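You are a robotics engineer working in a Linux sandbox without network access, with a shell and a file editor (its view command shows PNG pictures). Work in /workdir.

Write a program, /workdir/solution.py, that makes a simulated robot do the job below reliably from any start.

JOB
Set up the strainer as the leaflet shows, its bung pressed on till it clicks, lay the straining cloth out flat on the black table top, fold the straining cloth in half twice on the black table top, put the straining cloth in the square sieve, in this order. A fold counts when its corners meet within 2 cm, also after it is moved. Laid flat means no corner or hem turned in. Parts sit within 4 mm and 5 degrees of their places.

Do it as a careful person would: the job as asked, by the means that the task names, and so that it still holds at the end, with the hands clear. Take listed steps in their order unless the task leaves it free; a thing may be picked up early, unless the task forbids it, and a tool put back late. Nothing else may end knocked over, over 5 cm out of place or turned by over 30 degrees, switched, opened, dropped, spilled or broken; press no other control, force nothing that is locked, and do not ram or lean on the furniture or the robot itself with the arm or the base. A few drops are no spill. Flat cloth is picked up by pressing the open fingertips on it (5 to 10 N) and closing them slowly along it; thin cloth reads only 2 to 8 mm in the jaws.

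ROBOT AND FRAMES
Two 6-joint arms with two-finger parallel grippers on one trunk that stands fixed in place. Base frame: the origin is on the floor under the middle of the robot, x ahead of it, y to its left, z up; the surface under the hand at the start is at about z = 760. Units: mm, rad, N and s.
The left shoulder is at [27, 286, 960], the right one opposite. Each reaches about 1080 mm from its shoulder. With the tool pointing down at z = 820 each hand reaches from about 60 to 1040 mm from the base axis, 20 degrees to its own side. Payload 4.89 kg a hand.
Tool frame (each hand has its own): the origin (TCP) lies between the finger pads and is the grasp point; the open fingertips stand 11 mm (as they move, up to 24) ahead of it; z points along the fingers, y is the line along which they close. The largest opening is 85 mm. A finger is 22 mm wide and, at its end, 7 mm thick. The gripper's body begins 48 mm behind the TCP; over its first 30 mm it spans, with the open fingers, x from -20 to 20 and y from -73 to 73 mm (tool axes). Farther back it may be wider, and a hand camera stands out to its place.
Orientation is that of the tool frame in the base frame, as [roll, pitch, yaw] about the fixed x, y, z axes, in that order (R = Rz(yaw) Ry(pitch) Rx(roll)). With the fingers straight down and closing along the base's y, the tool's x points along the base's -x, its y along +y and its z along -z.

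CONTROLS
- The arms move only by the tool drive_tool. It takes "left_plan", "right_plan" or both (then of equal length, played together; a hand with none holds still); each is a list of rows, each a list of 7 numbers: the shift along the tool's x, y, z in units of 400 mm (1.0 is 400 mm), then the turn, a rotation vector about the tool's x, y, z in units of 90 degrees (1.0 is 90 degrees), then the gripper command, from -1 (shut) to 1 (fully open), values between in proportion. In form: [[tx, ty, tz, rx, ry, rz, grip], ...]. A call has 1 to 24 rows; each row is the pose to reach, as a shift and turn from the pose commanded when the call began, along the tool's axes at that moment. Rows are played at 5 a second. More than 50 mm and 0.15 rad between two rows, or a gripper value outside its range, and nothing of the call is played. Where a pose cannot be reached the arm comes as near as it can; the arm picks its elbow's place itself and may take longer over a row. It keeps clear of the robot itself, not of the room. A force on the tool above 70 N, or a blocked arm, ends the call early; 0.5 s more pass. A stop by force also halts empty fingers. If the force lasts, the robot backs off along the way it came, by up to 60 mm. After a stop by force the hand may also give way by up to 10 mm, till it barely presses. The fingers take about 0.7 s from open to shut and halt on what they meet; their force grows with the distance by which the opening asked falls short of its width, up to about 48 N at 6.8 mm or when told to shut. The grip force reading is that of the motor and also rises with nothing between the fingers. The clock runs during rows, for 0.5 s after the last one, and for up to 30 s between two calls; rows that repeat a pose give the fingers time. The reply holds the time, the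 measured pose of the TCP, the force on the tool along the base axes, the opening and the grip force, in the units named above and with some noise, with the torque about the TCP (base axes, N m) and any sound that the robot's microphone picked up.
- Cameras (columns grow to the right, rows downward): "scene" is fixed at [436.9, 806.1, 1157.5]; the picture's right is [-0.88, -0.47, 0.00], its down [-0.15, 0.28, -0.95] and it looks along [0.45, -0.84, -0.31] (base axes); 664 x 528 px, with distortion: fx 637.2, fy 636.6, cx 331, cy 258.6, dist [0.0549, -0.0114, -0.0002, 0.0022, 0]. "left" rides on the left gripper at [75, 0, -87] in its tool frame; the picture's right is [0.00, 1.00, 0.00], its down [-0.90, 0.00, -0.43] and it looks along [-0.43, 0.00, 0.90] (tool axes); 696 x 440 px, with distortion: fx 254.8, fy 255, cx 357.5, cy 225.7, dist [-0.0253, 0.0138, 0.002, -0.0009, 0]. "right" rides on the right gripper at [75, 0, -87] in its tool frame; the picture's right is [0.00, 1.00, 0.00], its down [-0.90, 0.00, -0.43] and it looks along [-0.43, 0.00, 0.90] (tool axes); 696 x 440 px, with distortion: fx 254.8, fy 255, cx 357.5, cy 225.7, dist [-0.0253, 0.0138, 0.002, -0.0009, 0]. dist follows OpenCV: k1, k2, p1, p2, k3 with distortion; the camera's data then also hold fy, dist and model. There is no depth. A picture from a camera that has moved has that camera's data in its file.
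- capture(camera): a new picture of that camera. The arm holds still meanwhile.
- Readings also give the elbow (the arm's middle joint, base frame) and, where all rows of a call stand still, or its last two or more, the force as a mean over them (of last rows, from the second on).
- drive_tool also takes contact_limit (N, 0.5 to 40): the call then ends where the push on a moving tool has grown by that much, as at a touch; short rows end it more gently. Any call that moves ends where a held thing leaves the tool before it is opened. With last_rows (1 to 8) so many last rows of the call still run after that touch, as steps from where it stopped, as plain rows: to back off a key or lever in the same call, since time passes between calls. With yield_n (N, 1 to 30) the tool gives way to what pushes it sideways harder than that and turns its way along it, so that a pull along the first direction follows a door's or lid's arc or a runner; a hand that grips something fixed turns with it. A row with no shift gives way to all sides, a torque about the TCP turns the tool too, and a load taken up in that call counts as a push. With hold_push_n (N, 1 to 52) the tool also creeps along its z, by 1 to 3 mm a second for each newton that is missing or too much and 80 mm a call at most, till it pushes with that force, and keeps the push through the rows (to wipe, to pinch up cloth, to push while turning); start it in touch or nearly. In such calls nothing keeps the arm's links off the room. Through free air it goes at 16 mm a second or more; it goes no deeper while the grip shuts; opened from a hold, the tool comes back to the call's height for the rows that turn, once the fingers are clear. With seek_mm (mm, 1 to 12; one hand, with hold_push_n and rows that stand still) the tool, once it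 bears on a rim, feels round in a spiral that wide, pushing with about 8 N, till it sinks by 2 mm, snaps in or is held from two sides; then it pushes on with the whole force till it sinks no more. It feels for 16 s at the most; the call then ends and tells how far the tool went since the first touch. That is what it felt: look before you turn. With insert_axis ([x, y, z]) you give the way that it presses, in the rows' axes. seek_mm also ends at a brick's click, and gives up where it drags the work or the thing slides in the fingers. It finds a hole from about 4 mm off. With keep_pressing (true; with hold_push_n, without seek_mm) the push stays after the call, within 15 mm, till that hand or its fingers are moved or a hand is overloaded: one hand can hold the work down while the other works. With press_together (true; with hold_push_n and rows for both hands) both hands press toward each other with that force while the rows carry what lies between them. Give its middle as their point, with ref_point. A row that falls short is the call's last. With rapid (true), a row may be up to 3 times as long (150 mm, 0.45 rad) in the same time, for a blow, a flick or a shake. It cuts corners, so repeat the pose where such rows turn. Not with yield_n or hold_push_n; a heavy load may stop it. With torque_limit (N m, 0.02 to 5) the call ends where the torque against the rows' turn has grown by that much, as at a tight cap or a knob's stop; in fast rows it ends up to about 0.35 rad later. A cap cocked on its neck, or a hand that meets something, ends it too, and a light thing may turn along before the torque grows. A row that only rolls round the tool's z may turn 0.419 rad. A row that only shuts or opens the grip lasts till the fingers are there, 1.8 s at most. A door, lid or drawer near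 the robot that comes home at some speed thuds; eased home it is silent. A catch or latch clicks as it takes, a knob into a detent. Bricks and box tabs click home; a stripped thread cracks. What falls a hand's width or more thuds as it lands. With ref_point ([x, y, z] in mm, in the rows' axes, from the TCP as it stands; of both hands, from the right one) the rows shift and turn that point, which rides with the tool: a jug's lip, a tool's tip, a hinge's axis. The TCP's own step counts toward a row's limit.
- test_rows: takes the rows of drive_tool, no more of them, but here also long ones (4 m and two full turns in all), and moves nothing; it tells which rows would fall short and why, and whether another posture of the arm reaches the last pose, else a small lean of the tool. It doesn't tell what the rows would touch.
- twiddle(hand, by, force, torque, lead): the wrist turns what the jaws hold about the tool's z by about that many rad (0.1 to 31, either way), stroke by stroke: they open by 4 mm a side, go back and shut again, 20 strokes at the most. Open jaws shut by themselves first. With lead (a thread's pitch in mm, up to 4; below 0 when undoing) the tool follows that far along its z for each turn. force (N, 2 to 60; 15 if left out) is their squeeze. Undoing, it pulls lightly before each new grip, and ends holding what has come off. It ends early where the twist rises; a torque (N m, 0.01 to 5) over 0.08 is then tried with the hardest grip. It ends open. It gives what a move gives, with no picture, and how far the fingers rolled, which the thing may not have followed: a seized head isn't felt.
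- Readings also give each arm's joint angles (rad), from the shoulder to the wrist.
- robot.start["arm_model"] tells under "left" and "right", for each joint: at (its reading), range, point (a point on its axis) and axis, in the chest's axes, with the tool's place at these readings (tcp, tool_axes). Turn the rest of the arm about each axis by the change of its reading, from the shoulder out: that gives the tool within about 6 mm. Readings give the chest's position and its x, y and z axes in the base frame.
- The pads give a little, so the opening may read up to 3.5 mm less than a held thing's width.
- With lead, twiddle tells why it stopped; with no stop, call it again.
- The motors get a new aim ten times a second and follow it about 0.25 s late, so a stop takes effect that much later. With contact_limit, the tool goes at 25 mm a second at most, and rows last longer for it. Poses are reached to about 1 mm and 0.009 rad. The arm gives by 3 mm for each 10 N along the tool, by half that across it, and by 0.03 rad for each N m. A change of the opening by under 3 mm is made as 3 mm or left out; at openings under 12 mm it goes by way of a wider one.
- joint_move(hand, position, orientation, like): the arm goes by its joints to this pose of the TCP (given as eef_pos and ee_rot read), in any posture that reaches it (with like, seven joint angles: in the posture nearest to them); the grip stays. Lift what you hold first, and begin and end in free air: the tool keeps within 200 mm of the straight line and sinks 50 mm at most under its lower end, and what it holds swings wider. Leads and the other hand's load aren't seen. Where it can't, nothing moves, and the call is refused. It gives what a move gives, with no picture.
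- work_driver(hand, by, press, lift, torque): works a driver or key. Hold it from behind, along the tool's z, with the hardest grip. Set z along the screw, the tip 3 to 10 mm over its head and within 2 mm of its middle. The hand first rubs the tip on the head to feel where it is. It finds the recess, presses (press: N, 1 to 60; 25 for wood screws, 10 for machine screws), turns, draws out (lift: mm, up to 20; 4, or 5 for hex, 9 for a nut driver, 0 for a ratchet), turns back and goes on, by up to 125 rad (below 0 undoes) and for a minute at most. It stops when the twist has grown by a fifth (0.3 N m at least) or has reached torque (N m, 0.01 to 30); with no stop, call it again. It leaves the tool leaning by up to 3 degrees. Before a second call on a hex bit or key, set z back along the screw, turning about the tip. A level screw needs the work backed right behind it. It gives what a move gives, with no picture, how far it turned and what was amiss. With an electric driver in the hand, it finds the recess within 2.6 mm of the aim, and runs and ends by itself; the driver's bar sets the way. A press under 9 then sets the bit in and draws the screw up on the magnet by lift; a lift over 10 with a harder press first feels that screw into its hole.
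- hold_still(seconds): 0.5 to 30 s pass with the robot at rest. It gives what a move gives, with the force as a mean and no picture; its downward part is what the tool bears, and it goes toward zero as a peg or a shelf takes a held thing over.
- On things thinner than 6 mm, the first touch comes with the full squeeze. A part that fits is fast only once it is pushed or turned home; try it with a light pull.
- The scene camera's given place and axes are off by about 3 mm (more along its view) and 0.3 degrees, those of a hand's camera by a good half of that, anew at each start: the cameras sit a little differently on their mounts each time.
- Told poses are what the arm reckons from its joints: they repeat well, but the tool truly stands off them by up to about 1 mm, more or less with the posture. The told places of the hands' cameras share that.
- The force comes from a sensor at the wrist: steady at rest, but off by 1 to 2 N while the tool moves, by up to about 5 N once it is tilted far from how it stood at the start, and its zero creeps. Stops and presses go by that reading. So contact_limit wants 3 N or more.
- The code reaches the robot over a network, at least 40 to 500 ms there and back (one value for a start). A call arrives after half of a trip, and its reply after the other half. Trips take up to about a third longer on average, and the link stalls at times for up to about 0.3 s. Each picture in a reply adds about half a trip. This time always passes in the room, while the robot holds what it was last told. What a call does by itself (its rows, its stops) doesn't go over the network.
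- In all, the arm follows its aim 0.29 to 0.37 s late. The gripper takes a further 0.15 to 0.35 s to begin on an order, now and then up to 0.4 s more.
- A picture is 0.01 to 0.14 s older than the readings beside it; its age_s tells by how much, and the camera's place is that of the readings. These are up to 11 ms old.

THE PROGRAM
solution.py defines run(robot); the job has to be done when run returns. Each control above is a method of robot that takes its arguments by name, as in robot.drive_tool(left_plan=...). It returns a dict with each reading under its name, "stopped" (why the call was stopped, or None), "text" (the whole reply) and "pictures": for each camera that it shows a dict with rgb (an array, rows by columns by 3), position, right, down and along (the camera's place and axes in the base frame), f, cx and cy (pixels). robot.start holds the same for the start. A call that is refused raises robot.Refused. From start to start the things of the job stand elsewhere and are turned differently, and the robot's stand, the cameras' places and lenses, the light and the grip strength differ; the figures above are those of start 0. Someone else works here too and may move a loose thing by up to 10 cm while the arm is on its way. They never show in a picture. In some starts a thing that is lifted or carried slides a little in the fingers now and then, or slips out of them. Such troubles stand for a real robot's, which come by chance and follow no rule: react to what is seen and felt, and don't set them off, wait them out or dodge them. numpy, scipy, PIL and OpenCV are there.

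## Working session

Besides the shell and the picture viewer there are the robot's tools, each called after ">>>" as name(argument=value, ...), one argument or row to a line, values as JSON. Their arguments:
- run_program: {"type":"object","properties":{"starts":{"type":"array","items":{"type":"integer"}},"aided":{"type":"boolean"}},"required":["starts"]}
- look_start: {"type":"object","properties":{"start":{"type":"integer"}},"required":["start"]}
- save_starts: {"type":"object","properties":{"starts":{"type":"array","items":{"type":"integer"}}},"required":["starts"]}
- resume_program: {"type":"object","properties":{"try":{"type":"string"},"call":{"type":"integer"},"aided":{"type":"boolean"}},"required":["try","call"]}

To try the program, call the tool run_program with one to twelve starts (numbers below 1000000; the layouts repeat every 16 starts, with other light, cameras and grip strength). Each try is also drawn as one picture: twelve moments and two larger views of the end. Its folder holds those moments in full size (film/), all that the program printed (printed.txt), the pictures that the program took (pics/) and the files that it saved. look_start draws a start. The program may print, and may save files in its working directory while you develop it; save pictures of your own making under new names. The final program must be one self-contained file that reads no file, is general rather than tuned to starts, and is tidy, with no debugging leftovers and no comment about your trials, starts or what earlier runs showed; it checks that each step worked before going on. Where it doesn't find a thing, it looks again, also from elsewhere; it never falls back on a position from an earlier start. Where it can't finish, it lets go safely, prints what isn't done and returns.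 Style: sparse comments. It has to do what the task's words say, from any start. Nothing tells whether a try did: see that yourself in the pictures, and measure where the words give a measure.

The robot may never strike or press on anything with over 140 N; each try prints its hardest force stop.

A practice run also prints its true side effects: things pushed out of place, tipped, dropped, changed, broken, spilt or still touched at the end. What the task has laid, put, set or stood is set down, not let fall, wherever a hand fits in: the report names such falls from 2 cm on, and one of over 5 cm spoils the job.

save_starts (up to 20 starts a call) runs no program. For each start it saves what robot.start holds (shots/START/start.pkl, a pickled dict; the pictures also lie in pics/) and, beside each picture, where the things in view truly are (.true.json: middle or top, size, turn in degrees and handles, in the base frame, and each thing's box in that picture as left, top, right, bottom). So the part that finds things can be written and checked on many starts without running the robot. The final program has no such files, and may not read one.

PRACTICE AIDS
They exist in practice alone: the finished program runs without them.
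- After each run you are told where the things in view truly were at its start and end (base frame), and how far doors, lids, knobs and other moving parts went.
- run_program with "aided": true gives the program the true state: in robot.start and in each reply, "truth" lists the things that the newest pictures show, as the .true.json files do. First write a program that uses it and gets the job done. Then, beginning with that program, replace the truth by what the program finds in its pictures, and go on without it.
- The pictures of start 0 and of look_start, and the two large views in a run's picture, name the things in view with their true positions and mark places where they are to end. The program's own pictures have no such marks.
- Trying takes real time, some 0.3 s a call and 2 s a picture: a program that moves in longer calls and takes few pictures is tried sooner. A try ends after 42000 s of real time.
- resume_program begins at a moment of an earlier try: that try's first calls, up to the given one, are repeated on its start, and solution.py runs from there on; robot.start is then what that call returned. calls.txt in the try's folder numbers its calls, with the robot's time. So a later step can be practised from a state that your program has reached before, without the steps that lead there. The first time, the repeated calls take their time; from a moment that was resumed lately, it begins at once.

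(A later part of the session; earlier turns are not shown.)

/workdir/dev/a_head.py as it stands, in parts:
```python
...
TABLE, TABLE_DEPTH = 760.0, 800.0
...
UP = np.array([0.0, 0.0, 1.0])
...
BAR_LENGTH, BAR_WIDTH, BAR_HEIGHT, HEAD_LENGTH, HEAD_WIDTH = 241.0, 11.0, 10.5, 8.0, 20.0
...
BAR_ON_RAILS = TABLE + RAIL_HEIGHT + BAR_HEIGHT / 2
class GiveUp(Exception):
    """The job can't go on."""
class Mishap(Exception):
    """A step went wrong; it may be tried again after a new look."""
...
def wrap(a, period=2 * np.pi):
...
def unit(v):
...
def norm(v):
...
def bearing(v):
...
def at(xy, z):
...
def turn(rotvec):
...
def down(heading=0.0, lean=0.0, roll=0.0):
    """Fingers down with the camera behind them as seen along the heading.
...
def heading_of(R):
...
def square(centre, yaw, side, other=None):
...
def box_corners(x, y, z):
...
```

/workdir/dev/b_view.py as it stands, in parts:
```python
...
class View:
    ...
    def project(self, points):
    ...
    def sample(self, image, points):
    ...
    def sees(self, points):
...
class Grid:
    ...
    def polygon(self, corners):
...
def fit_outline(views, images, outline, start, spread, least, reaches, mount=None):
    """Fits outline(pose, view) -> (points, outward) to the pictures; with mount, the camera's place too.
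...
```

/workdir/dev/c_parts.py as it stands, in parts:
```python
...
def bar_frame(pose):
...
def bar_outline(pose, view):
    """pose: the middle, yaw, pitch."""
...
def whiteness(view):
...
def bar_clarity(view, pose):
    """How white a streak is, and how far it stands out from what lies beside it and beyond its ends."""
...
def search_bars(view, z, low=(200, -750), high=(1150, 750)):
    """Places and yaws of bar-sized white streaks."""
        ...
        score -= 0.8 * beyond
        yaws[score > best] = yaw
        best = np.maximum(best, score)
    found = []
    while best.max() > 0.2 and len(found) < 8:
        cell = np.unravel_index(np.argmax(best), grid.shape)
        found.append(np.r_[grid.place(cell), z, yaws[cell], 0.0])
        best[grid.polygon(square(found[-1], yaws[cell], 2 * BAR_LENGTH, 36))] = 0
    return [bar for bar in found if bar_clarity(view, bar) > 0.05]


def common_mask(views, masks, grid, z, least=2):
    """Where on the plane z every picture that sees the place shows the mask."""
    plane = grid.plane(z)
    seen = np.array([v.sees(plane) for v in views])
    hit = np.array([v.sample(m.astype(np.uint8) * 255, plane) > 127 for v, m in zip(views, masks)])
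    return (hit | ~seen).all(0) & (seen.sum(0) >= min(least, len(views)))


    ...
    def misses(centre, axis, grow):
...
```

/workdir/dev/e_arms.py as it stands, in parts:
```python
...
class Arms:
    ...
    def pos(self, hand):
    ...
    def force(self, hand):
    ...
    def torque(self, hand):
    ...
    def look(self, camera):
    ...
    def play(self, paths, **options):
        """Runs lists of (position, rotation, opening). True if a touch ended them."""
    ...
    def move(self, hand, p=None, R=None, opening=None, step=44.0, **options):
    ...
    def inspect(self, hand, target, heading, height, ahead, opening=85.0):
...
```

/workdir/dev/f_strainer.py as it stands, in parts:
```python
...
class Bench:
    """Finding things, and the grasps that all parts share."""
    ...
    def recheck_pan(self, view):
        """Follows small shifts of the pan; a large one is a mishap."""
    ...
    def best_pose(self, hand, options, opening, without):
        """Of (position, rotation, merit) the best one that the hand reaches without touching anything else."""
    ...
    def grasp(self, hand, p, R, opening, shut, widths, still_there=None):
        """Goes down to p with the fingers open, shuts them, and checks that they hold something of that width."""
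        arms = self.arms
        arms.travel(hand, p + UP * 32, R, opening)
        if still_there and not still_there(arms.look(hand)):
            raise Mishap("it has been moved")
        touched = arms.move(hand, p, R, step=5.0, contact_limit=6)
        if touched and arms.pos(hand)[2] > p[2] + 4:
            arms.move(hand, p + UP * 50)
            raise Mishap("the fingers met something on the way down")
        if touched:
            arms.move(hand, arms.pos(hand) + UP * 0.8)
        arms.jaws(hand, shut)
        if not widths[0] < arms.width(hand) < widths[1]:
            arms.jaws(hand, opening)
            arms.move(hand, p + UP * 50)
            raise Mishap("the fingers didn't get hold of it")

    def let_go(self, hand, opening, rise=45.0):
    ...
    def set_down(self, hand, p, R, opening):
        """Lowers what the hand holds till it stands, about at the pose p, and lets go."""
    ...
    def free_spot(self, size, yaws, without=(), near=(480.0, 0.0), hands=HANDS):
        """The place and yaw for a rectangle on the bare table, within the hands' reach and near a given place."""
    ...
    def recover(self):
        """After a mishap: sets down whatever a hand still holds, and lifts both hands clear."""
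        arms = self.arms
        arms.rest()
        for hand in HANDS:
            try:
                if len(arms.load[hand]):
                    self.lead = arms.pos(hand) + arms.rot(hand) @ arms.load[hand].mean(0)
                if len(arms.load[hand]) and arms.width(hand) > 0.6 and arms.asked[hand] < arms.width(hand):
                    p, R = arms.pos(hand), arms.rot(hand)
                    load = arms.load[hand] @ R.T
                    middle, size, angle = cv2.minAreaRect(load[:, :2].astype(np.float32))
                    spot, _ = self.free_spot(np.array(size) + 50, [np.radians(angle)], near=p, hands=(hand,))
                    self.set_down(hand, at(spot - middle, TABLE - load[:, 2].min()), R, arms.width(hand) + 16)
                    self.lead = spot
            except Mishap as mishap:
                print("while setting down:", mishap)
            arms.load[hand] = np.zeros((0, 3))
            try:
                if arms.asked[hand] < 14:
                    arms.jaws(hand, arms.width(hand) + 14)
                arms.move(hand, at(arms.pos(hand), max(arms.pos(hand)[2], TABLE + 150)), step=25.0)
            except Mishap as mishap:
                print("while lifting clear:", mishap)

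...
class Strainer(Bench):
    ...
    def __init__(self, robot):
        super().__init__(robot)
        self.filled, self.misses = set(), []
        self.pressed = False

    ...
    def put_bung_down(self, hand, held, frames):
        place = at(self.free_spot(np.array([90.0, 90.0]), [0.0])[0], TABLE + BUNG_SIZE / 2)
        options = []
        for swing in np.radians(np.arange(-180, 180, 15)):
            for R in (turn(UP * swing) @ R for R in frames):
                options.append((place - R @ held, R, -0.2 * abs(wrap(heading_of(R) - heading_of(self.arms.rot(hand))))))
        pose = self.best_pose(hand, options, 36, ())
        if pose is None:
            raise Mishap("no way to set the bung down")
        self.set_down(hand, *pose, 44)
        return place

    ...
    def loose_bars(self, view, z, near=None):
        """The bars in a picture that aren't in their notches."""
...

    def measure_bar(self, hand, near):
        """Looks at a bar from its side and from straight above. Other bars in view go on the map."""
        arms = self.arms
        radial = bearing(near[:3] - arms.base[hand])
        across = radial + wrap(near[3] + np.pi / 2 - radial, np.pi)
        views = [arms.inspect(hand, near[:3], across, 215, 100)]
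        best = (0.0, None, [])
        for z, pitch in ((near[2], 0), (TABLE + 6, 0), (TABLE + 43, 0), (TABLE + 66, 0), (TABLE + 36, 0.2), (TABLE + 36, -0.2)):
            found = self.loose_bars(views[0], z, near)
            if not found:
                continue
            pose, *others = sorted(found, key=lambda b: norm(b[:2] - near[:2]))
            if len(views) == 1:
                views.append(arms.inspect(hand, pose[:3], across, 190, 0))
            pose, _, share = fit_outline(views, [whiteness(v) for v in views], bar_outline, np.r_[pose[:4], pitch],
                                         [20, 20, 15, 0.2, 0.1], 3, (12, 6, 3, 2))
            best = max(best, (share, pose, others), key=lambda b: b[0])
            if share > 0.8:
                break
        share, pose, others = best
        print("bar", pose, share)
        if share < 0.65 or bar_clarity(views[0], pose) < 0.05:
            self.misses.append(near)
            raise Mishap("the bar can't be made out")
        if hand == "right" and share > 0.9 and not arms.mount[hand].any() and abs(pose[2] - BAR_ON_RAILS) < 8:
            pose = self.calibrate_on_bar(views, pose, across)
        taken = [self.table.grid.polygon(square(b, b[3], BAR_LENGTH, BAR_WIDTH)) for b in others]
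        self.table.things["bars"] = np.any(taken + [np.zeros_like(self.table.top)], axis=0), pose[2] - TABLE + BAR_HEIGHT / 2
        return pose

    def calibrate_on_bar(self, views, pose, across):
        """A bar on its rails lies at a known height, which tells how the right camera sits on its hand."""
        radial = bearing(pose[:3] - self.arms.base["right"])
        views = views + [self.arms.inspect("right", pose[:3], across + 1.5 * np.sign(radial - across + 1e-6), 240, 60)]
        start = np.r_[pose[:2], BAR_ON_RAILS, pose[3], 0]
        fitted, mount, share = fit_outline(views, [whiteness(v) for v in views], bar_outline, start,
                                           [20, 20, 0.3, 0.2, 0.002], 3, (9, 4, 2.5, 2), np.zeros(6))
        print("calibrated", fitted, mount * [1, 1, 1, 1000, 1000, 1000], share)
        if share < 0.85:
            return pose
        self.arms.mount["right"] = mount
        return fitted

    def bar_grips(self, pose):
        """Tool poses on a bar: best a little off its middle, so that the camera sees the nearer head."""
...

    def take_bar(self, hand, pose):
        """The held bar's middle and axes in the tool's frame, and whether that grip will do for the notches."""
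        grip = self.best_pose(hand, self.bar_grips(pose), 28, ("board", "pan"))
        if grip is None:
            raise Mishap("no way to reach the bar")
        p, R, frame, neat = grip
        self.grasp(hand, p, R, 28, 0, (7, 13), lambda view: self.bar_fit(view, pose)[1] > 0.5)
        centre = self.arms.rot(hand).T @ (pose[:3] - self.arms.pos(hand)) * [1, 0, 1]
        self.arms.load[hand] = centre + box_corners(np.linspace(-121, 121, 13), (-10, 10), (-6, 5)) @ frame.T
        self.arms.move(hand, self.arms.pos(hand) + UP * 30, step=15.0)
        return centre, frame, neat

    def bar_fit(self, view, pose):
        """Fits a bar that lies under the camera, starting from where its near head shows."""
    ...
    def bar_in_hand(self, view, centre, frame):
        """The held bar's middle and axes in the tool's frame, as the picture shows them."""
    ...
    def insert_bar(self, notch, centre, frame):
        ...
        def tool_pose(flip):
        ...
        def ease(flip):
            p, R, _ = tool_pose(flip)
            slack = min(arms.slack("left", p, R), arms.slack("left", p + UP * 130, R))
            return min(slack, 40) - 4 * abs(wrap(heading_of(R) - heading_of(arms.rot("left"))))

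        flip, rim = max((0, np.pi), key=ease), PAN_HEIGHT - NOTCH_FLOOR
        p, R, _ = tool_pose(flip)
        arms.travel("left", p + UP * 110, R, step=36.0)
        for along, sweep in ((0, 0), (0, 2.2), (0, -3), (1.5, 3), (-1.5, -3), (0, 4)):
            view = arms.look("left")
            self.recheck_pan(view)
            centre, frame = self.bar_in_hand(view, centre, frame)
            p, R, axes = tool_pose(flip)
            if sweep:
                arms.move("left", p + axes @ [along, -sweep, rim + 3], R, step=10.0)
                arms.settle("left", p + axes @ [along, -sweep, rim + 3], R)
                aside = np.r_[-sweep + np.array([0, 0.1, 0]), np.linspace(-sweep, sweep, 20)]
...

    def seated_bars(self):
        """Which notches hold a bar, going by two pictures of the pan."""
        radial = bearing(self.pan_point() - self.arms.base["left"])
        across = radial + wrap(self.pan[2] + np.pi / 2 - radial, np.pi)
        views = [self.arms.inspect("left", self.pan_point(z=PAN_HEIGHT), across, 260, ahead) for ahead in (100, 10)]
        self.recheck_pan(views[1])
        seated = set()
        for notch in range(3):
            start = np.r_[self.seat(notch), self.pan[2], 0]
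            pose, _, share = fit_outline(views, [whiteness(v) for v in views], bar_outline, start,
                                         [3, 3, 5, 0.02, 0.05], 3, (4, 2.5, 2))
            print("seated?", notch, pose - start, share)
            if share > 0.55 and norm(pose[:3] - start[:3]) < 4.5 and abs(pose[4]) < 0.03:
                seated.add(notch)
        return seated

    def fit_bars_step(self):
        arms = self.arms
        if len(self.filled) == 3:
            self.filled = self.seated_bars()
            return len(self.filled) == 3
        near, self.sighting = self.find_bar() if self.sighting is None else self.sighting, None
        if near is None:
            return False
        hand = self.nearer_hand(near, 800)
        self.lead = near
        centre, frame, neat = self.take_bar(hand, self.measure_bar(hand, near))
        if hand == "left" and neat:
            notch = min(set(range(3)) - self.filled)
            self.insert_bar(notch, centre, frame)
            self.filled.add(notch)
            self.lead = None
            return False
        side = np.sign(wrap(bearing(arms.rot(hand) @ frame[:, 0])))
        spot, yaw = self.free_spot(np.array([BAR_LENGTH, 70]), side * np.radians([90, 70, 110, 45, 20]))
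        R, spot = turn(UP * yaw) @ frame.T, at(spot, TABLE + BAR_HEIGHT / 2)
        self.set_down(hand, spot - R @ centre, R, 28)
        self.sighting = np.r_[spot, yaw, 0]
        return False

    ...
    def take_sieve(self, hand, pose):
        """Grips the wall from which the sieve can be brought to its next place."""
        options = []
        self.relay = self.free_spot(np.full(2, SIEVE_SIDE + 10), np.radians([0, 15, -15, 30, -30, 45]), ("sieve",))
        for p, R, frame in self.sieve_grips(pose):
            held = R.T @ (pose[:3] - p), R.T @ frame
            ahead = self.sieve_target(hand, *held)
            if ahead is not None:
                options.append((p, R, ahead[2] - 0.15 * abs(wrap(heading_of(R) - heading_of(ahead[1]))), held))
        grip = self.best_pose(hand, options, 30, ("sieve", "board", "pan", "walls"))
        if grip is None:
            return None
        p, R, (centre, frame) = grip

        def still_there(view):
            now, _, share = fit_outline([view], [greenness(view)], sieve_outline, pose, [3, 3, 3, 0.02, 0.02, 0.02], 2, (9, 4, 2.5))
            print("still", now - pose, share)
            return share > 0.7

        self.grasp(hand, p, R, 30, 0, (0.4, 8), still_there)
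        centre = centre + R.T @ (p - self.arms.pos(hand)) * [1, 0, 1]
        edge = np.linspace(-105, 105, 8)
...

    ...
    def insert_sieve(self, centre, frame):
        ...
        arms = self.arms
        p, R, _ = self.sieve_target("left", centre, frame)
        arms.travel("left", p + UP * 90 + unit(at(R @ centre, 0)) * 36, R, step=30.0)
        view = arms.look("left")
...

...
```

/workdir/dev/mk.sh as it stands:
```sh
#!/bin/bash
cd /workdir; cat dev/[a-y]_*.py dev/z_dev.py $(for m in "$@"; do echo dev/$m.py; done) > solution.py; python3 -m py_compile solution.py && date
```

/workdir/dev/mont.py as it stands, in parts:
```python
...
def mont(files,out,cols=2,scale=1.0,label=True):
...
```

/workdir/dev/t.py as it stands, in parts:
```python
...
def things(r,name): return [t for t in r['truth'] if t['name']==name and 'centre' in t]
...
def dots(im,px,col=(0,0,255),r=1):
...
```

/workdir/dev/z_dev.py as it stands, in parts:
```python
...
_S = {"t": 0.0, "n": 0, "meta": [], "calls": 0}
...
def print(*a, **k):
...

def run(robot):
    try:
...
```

```bash
cd /workdir/runs; for s in 0 2 5 8 14 15; do echo "== $s"; grep -E "\] the (bars|bung|sieve):|while" 032_start$s/log.txt | cut -d']' -f2 | cut -c1-90 | sort | uniq -c; done; grep -h "\] insert" 032_start*/log.txt | python3 -c "
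import sys,re,collections
d=collections.defaultdict(list)
for l in sys.stdin:
    m=re.search(r'insert (\S+) (\S+) \[(.*?)\]',l); d[m[1],m[2]].append(float(m[3].split()[2]))
for k,v in d.items(): print(k,len(v),sum(x<20.5 for x in v))
"; grep -h -B3 "no way\|can't be made\|slid in\|has been moved" 032_start{0,8,15}/log.txt | cut -c1-150 | head -70
```

```text
== 0
      1  the bars: stopped in row 20 (left hand): the held thing left the tool; the commanded pose
      1  the bars: stopped in row 3 (left hand): the held thing left the tool; the commanded pose 
      1  the bars: stopped in row 7 (left hand): the held thing left the tool; the commanded pose 
     15  the bars: the bar doesn't go into its notches
== 2
      1  the bars: stopped in row 2 (left hand): the held thing left the tool; the commanded pose 
      1  the bars: stopped in row 8 (left hand): the held thing left the tool; the commanded pose 
     17  the bars: the bar doesn't go into its notches
== 5
      1  the bars: it has been moved
     18  the bars: the bar doesn't go into its notches
== 8
      1  the bars: it has been moved
      1  the bars: stopped in row 10 (left hand): the held thing left the tool; the commanded pose
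      1  the bars: stopped in row 5 (left hand): the held thing left the tool; the commanded pose 
      1  the bars: stopped in row 6 (left hand): the held thing left the tool; the commanded pose 
      1  the bars: stopped in row 9 (left hand): the held thing left the tool; the commanded pose 
     15  the bars: the bar doesn't go into its notches
== 14
     19  the bars: the bar doesn't go into its notches
== 15
      1  the bars: it has been moved
      1  the bars: stopped in row 10 (left hand): the held thing left the tool; the commanded pose
      1  the bars: stopped in row 23 (left hand): the held thing left the tool; the commanded pose
      1  the bars: stopped in row 3 (left hand): the held thing left the tool; the commanded pose 
      1  the bars: stopped in row 6 (left hand): the held thing left the tool; the commanded pose 
      4  the bars: the bar can't be made out
     11  the bars: the bar doesn't go into its notches
      1  the bung: stopped in row 10 (left hand): the held thing left the tool; the commanded pose
      1  the bung: the pan isn't where it was
      1  while setting down: stopped in row 13 (left hand): the held thing left the tool; the comm
('0', '2.2') 95 91
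('0', '-3') 95 91
('1.5', '3') 95 85
('-1.5', '-3') 95 93
('0', '4') 95 92
[814 1376s p159]    >> stopped in row 9 (left hand): the held thing left the tool; the commanded pose is now the measured one
[814 1376s p159] the bars: stopped in row 9 (left hand): the held thing left the tool; the commanded pose is now the measured one
[824 1392s p162] bar [500.48 354.16 827.94  -0.01  -0.  ] 0.6740331491712708
[826 1396s p163] the bars: it has been moved
--
[529 943s p119] insert 0 4 [ 0.65  2.17 30.18] [0.9 1.8 3.6] [-0.13 -0.2  -0.2 ]
[530 944s p119] the bars: the bar doesn't go into its notches
[543 967s p122] bar [472.88 326.33 771.38   1.42  -0.04] 0.7065217391304348
[543 967s p122] the bars: the bar can't be made out
--
[762 1407s p177]    >> stopped in row 10 (left hand): the held thing left the tool; the commanded pose is now the measured one
[762 1407s p177] the bars: stopped in row 10 (left hand): the held thing left the tool; the commanded pose is now the measured one
[772 1422s p180] bar [620.63 391.09 750.89   1.59   0.07] 0.4583333333333333
[772 1422s p180] the bars: the bar can't be made out
--
[835 1550s p197] insert 0 4 [ 0.23  1.99 19.25] [4.3 0.1 1.1] [-0.23 -0.25  0.42]
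[836 1551s p197] the bars: the bar doesn't go into its notches
[849 1575s p200] bar [580.7  367.02 802.97   1.22   0.19] 0.6666666666666666
[851 1585s p201] the bars: it has been moved
[860 1601s p204] bar [582.55 372.09 801.     1.22   0.19] 0.6693877551020408
[860 1601s p204] the bars: the bar can't be made out
--
[871 1620s p208] seated? 1 [  1.82  -0.18 -10.33   0.01   0.01] 0.10144927536231885
[871 1620s p208] seated? 2 [ 2.3  -0.91 -4.36  0.01  0.04] 0.25
[881 1654s p214] bar [480.48 314.88 766.98   1.46  -0.01] 0.9565217391304348
[881 1654s p214] the bars: the bar can't be made out
```

```bash
cd /workdir/dev; ./py <<'E'
ims=[]
for s,n,pose in ((8,161,[500.48,354.16,827.94,-0.01,0]),(8,163,[500.48,354.16,827.94,-0.01,0]),(15,199,[580.7,367.02,802.97,1.22,0.19]),(15,201,[580.7,367.02,802.97,1.22,0.19]),(15,122,[472.88,326.33,771.38,1.42,-0.04]),(15,179,[620.63,391.09,750.89,1.59,0.07])):
    r=Run(f'032_start{s}'); v=r[n]
    print([(t['centre'],t['yaw'],t['tilt'],t['size']) for t in v.truth if t['name']=='support bar'])
    P,O=bar_outline(np.array(pose),v)
    im=bgr(v); dots(im,v.project(P[v.sees(P)])); ims.append(im)
mont(ims,'/workdir/tmp/a.png',2,.9)
E
```

```text
[([544.0, 353.0, 825.0], 0.0, 0, [241.0, 20.0, 11.0]), ([426.0, -275.0, 781.0], -72.0, 0, [241.0, 20.0, 11.0]), ([470.0, -261.0, 781.0], -72.0, 0, [241.0, 20.0, 11.0])]
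[([544.0, 353.0, 825.0], 0.0, 0, [241.0, 20.0, 11.0]), ([426.0, -275.0, 781.0], -72.0, 0, [241.0, 20.0, 11.0]), ([470.0, -261.0, 781.0], -72.0, 0, [241.0, 20.0, 11.0])]
[([480.0, 315.0, 765.0], -96.0, 0, [241.0, 20.0, 11.0]), ([457.0, 317.0, 771.0], -102.0, 3, [241.0, 20.0, 11.0]), ([589.0, 391.0, 797.0], -110.0, 92, [241.0, 20.0, 11.0])]
[([480.0, 315.0, 765.0], -96.0, 0, [241.0, 20.0, 11.0]), ([457.0, 317.0, 771.0], -102.0, 3, [241.0, 20.0, 11.0]), ([589.0, 391.0, 797.0], -110.0, 92, [241.0, 20.0, 11.0])]
[([472.0, 316.0, 765.0], -99.0, 0, [241.0, 20.0, 11.0]), ([473.0, 327.0, 776.0], -98.0, 0, [241.0, 20.0, 11.0]), ([471.0, 317.0, 787.0], -98.0, 0, [241.0, 20.0, 11.0])]
[([473.0, 316.0, 765.0], -99.0, 0, [241.0, 20.0, 11.0]), ([473.0, 327.0, 776.0], -98.0, 0, [241.0, 20.0, 11.0]), ([585.0, 387.0, 811.0], -98.0, 140, [241.0, 20.0, 11.0])]
```

View /workdir/tmp/a.png

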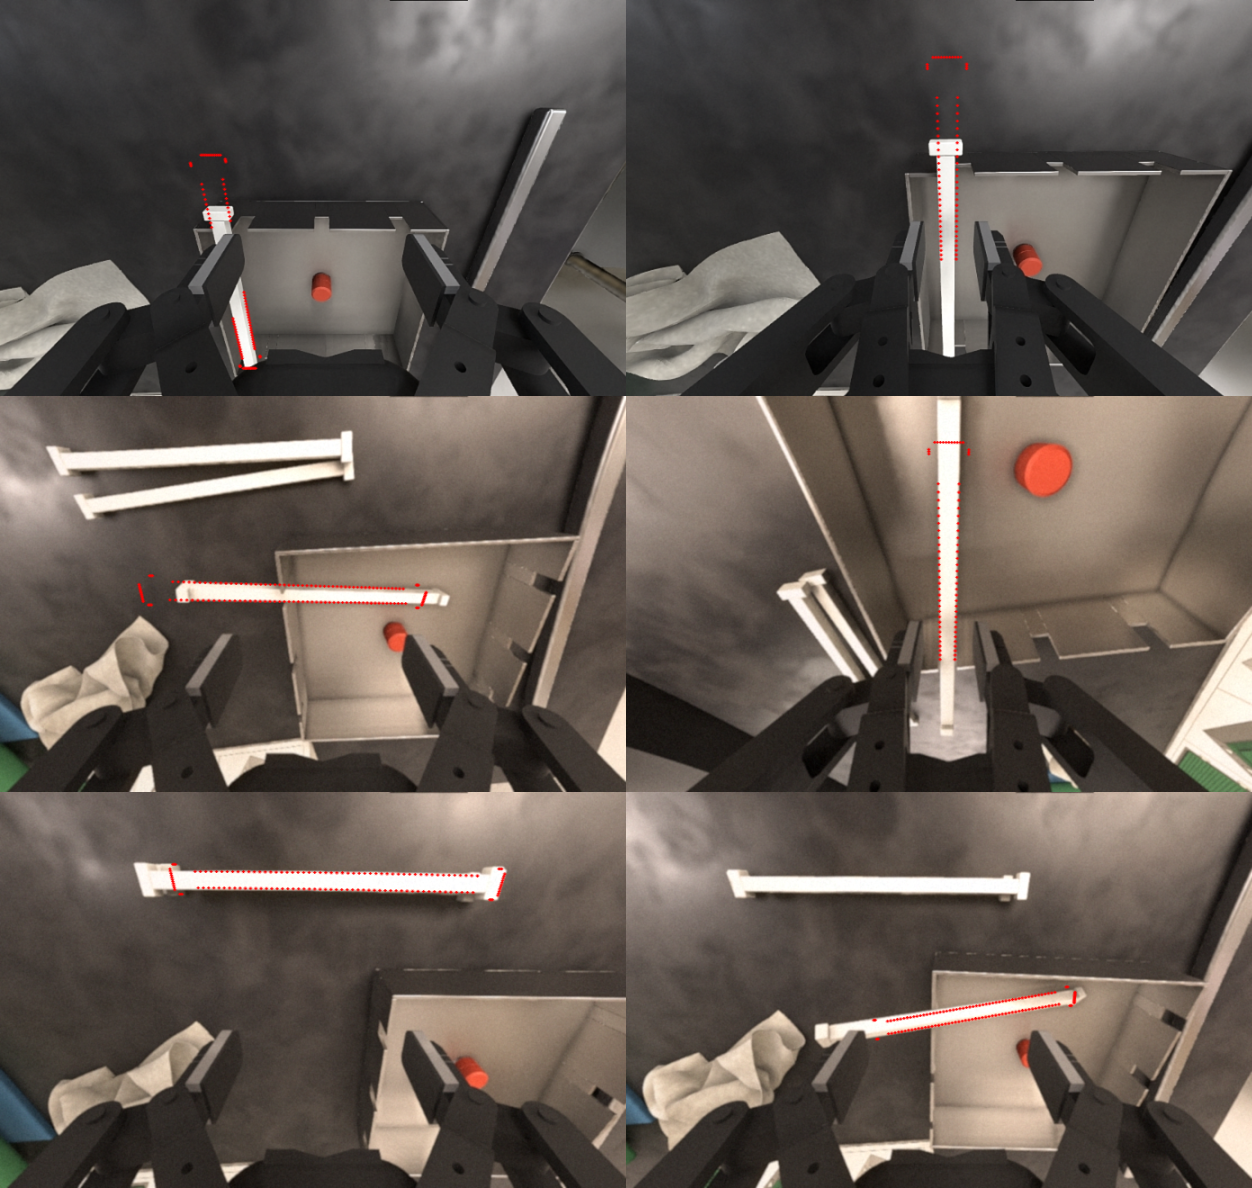

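```bash
cd /workdir/dev
python3 - <<'E'
s=open('c_parts.py').read()
s=s.replace('''def common_mask(''','''def streak_ends(view, pose):
    """The rays to the two ends of the white streak through pose."""
    level, frame, xs = np.log(whiteness(view) + 20), bar_frame(pose), np.arange(0, 230, 1.5)
    lines = [pose[:3] + box_corners(s * xs, (-4, 0, 4), (0,)) @ frame.T for s in (-1, 1)]
    levels = [view.sample(level, line).reshape(-1, 3).max(1) for line in lines]
    own = np.median([along[xs < 70] for along in levels])
    ends = [line[1 + 3 * np.argmax(np.cumsum(np.clip(along - own + 0.17, -0.17, 0.1)))] for line, along in zip(lines, levels)]
    return view.rays(view.project(ends))


def bar_from_ends(views, poses):
    """Where a bar is, at whatever height and slope, from its streaks in several pictures."""
    rays = [streak_ends(v, np.r_[p[:3], poses[0][3] + wrap(p[3] - poses[0][3], np.pi), 0]) for v, p in zip(views, poses)]
    ends = []
    for k in range(2):
        across = [np.eye(3) - np.outer(r[k], r[k]) for r in rays]
        ends.append(np.linalg.lstsq(sum(across), sum(A @ v.pos for A, v in zip(across, views)), rcond=None)[0])
    axis = unit(ends[1] - ends[0])
    return np.r_[np.mean(ends, 0) - UP * BAR_HEIGHT / 2, bearing(axis), -np.arcsin(axis[2])]


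def common_mask(''')
s=s.replace('''    return [bar for bar in found if bar_clarity(view, bar) > 0.05]''','''    return [bar for bar in found if bar_clarity(view, bar) > -0.05]''')
open('c_parts.py','w').write(s)
E
./py <<'E'
for s,n,near in ((8,161,[500,354]),(15,199,[580,367]),(15,203,[580,367]),(15,121,[472,326]),(15,179,[600,391]),(15,213,[480,315]),(0,15,[642,-408])):
    r=Run(f'032_start{s}'); views=[r[n],r[n+1]]; near=np.array(near,float)
    print(s,n,[(t['centre'],t['yaw'],t['tilt']) for t in views[0].truth if t['name']=='support bar' and norm(t['centre'][:2]-near)<70])
    poses=[]
    for v in views:
        c=[(bar_clarity(v,b)-norm(b[:2]-near)/150,b) for z in (766,795,826) for b in search_bars(v,z,near-280,near+280)]
        if c: poses.append(max(c,key=lambda x:x[0])[1])
    print('   ',poses)
    if len(poses)<2: continue
    st=bar_from_ends(views,poses)
    pose,_,sh=fit_outline(views,[whiteness(v) for v in views],bar_outline,st,[20,20,15,.2,.1],3,(12,6,3,2))
    print('   ',st,pose,sh,[bar_clarity(v,pose) for v in views])
E
```

```text
8 161 [([544.0, 353.0, 825.0], 0.0, 0)]
    [array([514.  , 352.  , 826.  ,   3.11,   0.  ]), array([568., 352., 795.,   0.,   0.])]
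    [571.22 352.23 827.22   3.06  -0.23] [540.87 353.84 828.12   3.13  -0.  ] 0.8805970149253731 [np.float32(0.7805319), np.float32(0.58623695)]
15 199 [([589.0, 391.0, 797.0], -110.0, 92)]
    [array([584.  , 371.  , 795.  ,   1.33,   0.  ]), array([578.  , 375.  , 826.  ,   1.22,   0.  ])]
    [582.66 393.75 809.24   1.25   0.15] [582.83 388.93 811.15   1.3    0.04] 0.4420289855072464 [np.float32(0.35044336), np.float32(0.44428968)]
15 203 [([589.0, 391.0, 797.0], -110.0, 92)]
    [array([588.  , 371.  , 795.  ,   1.33,   0.  ]), array([548. , 461. , 795. ,   1.4,   0. ])]
    [552.4  446.4  875.14   1.27   0.22] [556.45 435.17 864.05   1.41   0.08] 0.4198473282442748 [np.float32(-0.3651712), np.float32(-0.5742235)]
15 121 [([472.0, 316.0, 765.0], -99.0, 0), ([473.0, 327.0, 776.0], -98.0, 0), ([471.0, 317.0, 787.0], -98.0, 0)]
    [array([464.  , 322.  , 795.  ,   1.43,   0.  ]), array([464.  , 302.  , 795.  ,   1.43,   0.  ])]
    [466.   318.55 784.6    1.43   0.  ] [471.76 316.   787.55   1.43  -0.  ] 0.7427536231884058 [np.float32(0.44922042), np.float32(0.6299114)]
15 179 [([585.0, 387.0, 811.0], -98.0, 140)]
    [array([616.  , 389.  , 766.  ,   1.61,   0.  ]), array([582. , 355. , 826. ,   1.4,   0. ])]
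    [587.28 390.31 813.8    1.44   0.23] [584.84 388.51 811.8    1.42   0.31] 0.6239669421487604 [np.float32(0.31285727), np.float32(0.013229847)]
15 213 [([480.0, 315.0, 765.0], -96.0, 0), ([457.0, 317.0, 771.0], -102.0, 3)]
    [array([448.  , 311.  , 766.  ,   1.36,   0.  ]), array([584.  , 383.  , 826.  ,   1.19,   0.  ])]
    [526.75 354.87 864.43   1.21  -0.42] [518.06 351.55 871.4    1.22  -0.5 ] 0.10869565217391304 [np.float32(-1.3360581), 0.0]
0 15 [([642.0, -408.0, 781.0], -94.0, 0), ([688.0, -412.0, 781.0], -94.0, 0)]
    [array([ 638. , -410. ,  795. ,    1.5,    0. ]), array([ 642.  , -412.  ,  795.  ,    1.54,    0.  ])]
    [ 642.26 -414.68  779.83    1.54   -0.07] [ 642.53 -409.5   775.89    1.49   -0.  ] 1.0 [np.float32(0.9510026), np.float32(0.83919334)]
```

```bash
cd /workdir/dev; python3 - <<'E'
s=open('f_strainer.py').read()
a=s.index('    def measure_bar'); b=s.index('    def calibrate_on_bar')
s=s[:a]+'''    def measure_bar(self, hand, near):
        """A bar's pose, seen from its side and from above, and whether it lies flat. Other bars go on the map."""
        arms = self.arms
        radial = bearing(near[:3] - arms.base[hand])
        across = radial + wrap(near[3] + np.pi / 2 - radial, np.pi)
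        levels = (near[2], TABLE + 8, TABLE + 38, TABLE + 66)
        views = [arms.inspect(hand, near[:3], across, 215, 100)]
        found = next((bars for bars in (self.loose_bars(views[0], z, near) for z in levels) if bars), None)
        if found is None:
            self.misses.append(near)
            raise Mishap("the bar isn't where it was")
        first, *others = sorted(found, key=lambda b: norm(b[:2] - near[:2]))
        across = radial + wrap(first[3] + np.pi / 2 - radial, np.pi)
        views.append(arms.inspect(hand, first[:3], across, 190, 0))

        def starts():
            yield first
            for z in levels:
                for second in self.loose_bars(views[1], z, first):
                    if abs(wrap(second[3] - first[3], np.pi)) < 0.4 and norm(second[:2] - first[:2]) < 70:
                        yield from (bar_from_ends(views, [first, second]) + [0, 0, 0, 0, k] for k in (0, 0.12, -0.12))

        pose, share = first, 0.0
        for start in starts():
            fit = fit_outline(views, [whiteness(v) for v in views], bar_outline, start, [20, 20, 15, 0.2, 0.2], 3, (12, 6, 3, 2))
            if fit[2] > share and TABLE < fit[0][2] < TABLE + 100:
                pose, _, share = fit
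            if share > 0.88:
                break
        print("bar", pose, share)
        if share < 0.45 or share < 0.8 and bar_clarity(views[0], pose) < 0.15:
            self.misses.append(near)
            raise Mishap("the bar can't be made out")
        if hand == "right" and share > 0.9 and not arms.mount[hand].any() and abs(pose[2] - BAR_ON_RAILS) < 8:
            pose = self.calibrate_on_bar(views, pose, across)
        self.note_bars(others, pose)
        return pose, share > 0.88 and abs(pose[4]) < 0.05

    def note_bars(self, seen, replaced=None):
        """Puts loose bars on the map, in place of those that were noted near a pose."""
        self.strays = [b for b in self.strays if replaced is None or norm(b[:2] - replaced[:2]) > 130] + list(seen)
        taken = [self.table.grid.polygon(square(b, b[3], BAR_LENGTH, BAR_WIDTH)) for b in self.strays]
        height = max([b[2] - TABLE + BAR_HEIGHT / 2 for b in self.strays], default=0.0)
        self.table.things["bars"] = np.any(taken + [np.zeros_like(self.table.top)], axis=0), height

'''+s[b:]
s=s.replace("self.filled, self.misses = set(), []","self.filled, self.misses, self.strays = set(), [], []")
s=s.replace('''    def take_bar(self, hand, pose):''','''    def take_bar(self, hand, pose, flat):''')
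s=s.replace('''        grip = self.best_pose(hand, self.bar_grips(pose), 28, ("board", "pan"))
        if grip is None:
            raise Mishap("no way to reach the bar")
        p, R, frame, neat = grip
        self.grasp(hand, p, R, 28, 0, (7, 13), lambda view: self.bar_fit(view, pose)[1] > 0.5)
''','''        grip = (self.best_pose(hand, self.bar_grips(pose), 28, ("board", "pan"))
                or self.best_pose(hand, self.bar_grips(pose), 20, ("board", "pan", "bars")))
        if grip is None:
            self.misses.append(pose)
            raise Mishap("no way to reach the bar")
        p, R, frame, neat = grip
        if flat:
            self.grasp(hand, p, R, 28, 0, (7, 13), lambda view: self.bar_fit(view, pose)[1] > 0.5)
        else:
            self.grasp(hand, p + R[:, 2] * 3, R, 32, 0, (7, 17))
''').replace("        return centre, frame, neat\n","        return centre, frame, neat and flat\n")
s=s.replace('''        touched = arms.move(hand, p, R, step=5.0, contact_limit=6)
        if touched and arms.pos(hand)[2] > p[2] + 4:''','''        touched = arms.move(hand, p, R, step=5.0, contact_limit=6)
        if touched and arms.pos(hand)[2] > p[2] + 6:''')
s=s.replace("self.take_bar(hand, self.measure_bar(hand, near))","self.take_bar(hand, *self.measure_bar(hand, near))")
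a=s.index('        for along, sweep in ((0, 0)'); b=s.index('    def seated_bars')
s=s[:a]+'''        for along, sweep in ((0, 0), (0, 1.6), (0, -2.6), (1.5, 2.6), (-1.5, -2.6), (0, 4)):
            view = arms.look("left")
            self.recheck_pan(view)
            centre, frame = self.bar_in_hand(view, centre, frame)
            p, R, axes = tool_pose(flip)
            if sweep:
                arms.move("left", p + axes @ [along, 0, rim + 3], R, step=10.0)
                aside = sweep * np.interp(np.arange(24), [0, 3, 8, 18, 23], [0, 0.1, 1, -1, 0])
                arms.play({"left": [(p + axes @ [along, y, rim + 3], R, 0.0) for y in aside]},
                          hold_push_n=3, insert_axis=(R.T @ -UP).tolist())
                print("insert", along, sweep, axes.T @ (arms.pos("left") - p), arms.force("left"), arms.torque("left"))
                if arms.pos("left")[2] < p[2] + rim - 2:
                    arms.move("left", at(arms.pos("left"), p[2] - 4), step=3.0, contact_limit=7)
                print("  down", axes.T @ (arms.pos("left") - p), arms.force("left"), arms.torque("left"))
                if arms.pos("left")[2] < p[2] + 5:
                    return self.let_go("left", 22, 50)
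            arms.move("left", p + UP * (rim + 14), R, step=25.0)
        raise Mishap("the bar doesn't go into its notches")

'''+s[b:]
s=s.replace('''        R, spot = turn(UP * yaw) @ frame.T, at(spot, TABLE + BAR_HEIGHT / 2)
        self.set_down(hand, spot - R @ centre, R, 28)
        self.sighting = np.r_[spot, yaw, 0]
''','''        # Let go aslant, a bar that may be on its side comes to lie flat.
        R = turn(UP * yaw) @ turn([0 if neat else 0.7 * side, 0, 0]) @ frame.T
        self.set_down(hand, at(spot, TABLE + (BAR_HEIGHT / 2 if neat else 16)) - R @ centre, R, 28 if neat else 19)
        self.sighting = np.r_[spot, TABLE + BAR_HEIGHT / 2, yaw, 0]
        self.note_bars([self.sighting])
''')
s=s.replace('''            for R in (turn''','''            for R in (turn''')
s=s.replace("p + UP * 90 + unit(at(R @ centre, 0)) * 36","p + UP * 60 + unit(at(R @ centre, 0)) * 36")
s=s.replace('''options.append((p, R, ahead[2] - 0.15 * abs(wrap(heading_of(R) - heading_of(ahead[1]))), held))''','''swing = abs(wrap(heading_of(R) - heading_of(ahead[1])))
                options.append((p, R, ahead[2] - 0.15 * swing + (p[2] - pose[2]) / 20, held))''')
s=s.replace("self.free_spot(np.array(size) + 50,","self.free_spot(np.array(size) + 60,")
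open('f_strainer.py','w').write(s)

s=open('z_dev.py').read()
s=s.replace("def run(robot):",'''_recover = Bench.recover
def _recover2(self):
    _S["mishaps"] = _S.get("mishaps", 0) + 1
    if _S["mishaps"] > _S.get("cap", 7): raise GiveUp("dev cap")
    _recover(self)
Bench.recover = _recover2

def run(robot):''')
open('z_dev.py','w').write(s)
E
./py <<'E'
for side in (1,-1):
    R=turn(UP*side*np.pi/2)@turn([0.7*side,0,0])@down(0,0); print(R[:,2])
E
./mk.sh m1
```

```text
[-0.64  0.   -0.76]
[-0.64 -0.   -0.76]
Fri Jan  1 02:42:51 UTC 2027
```

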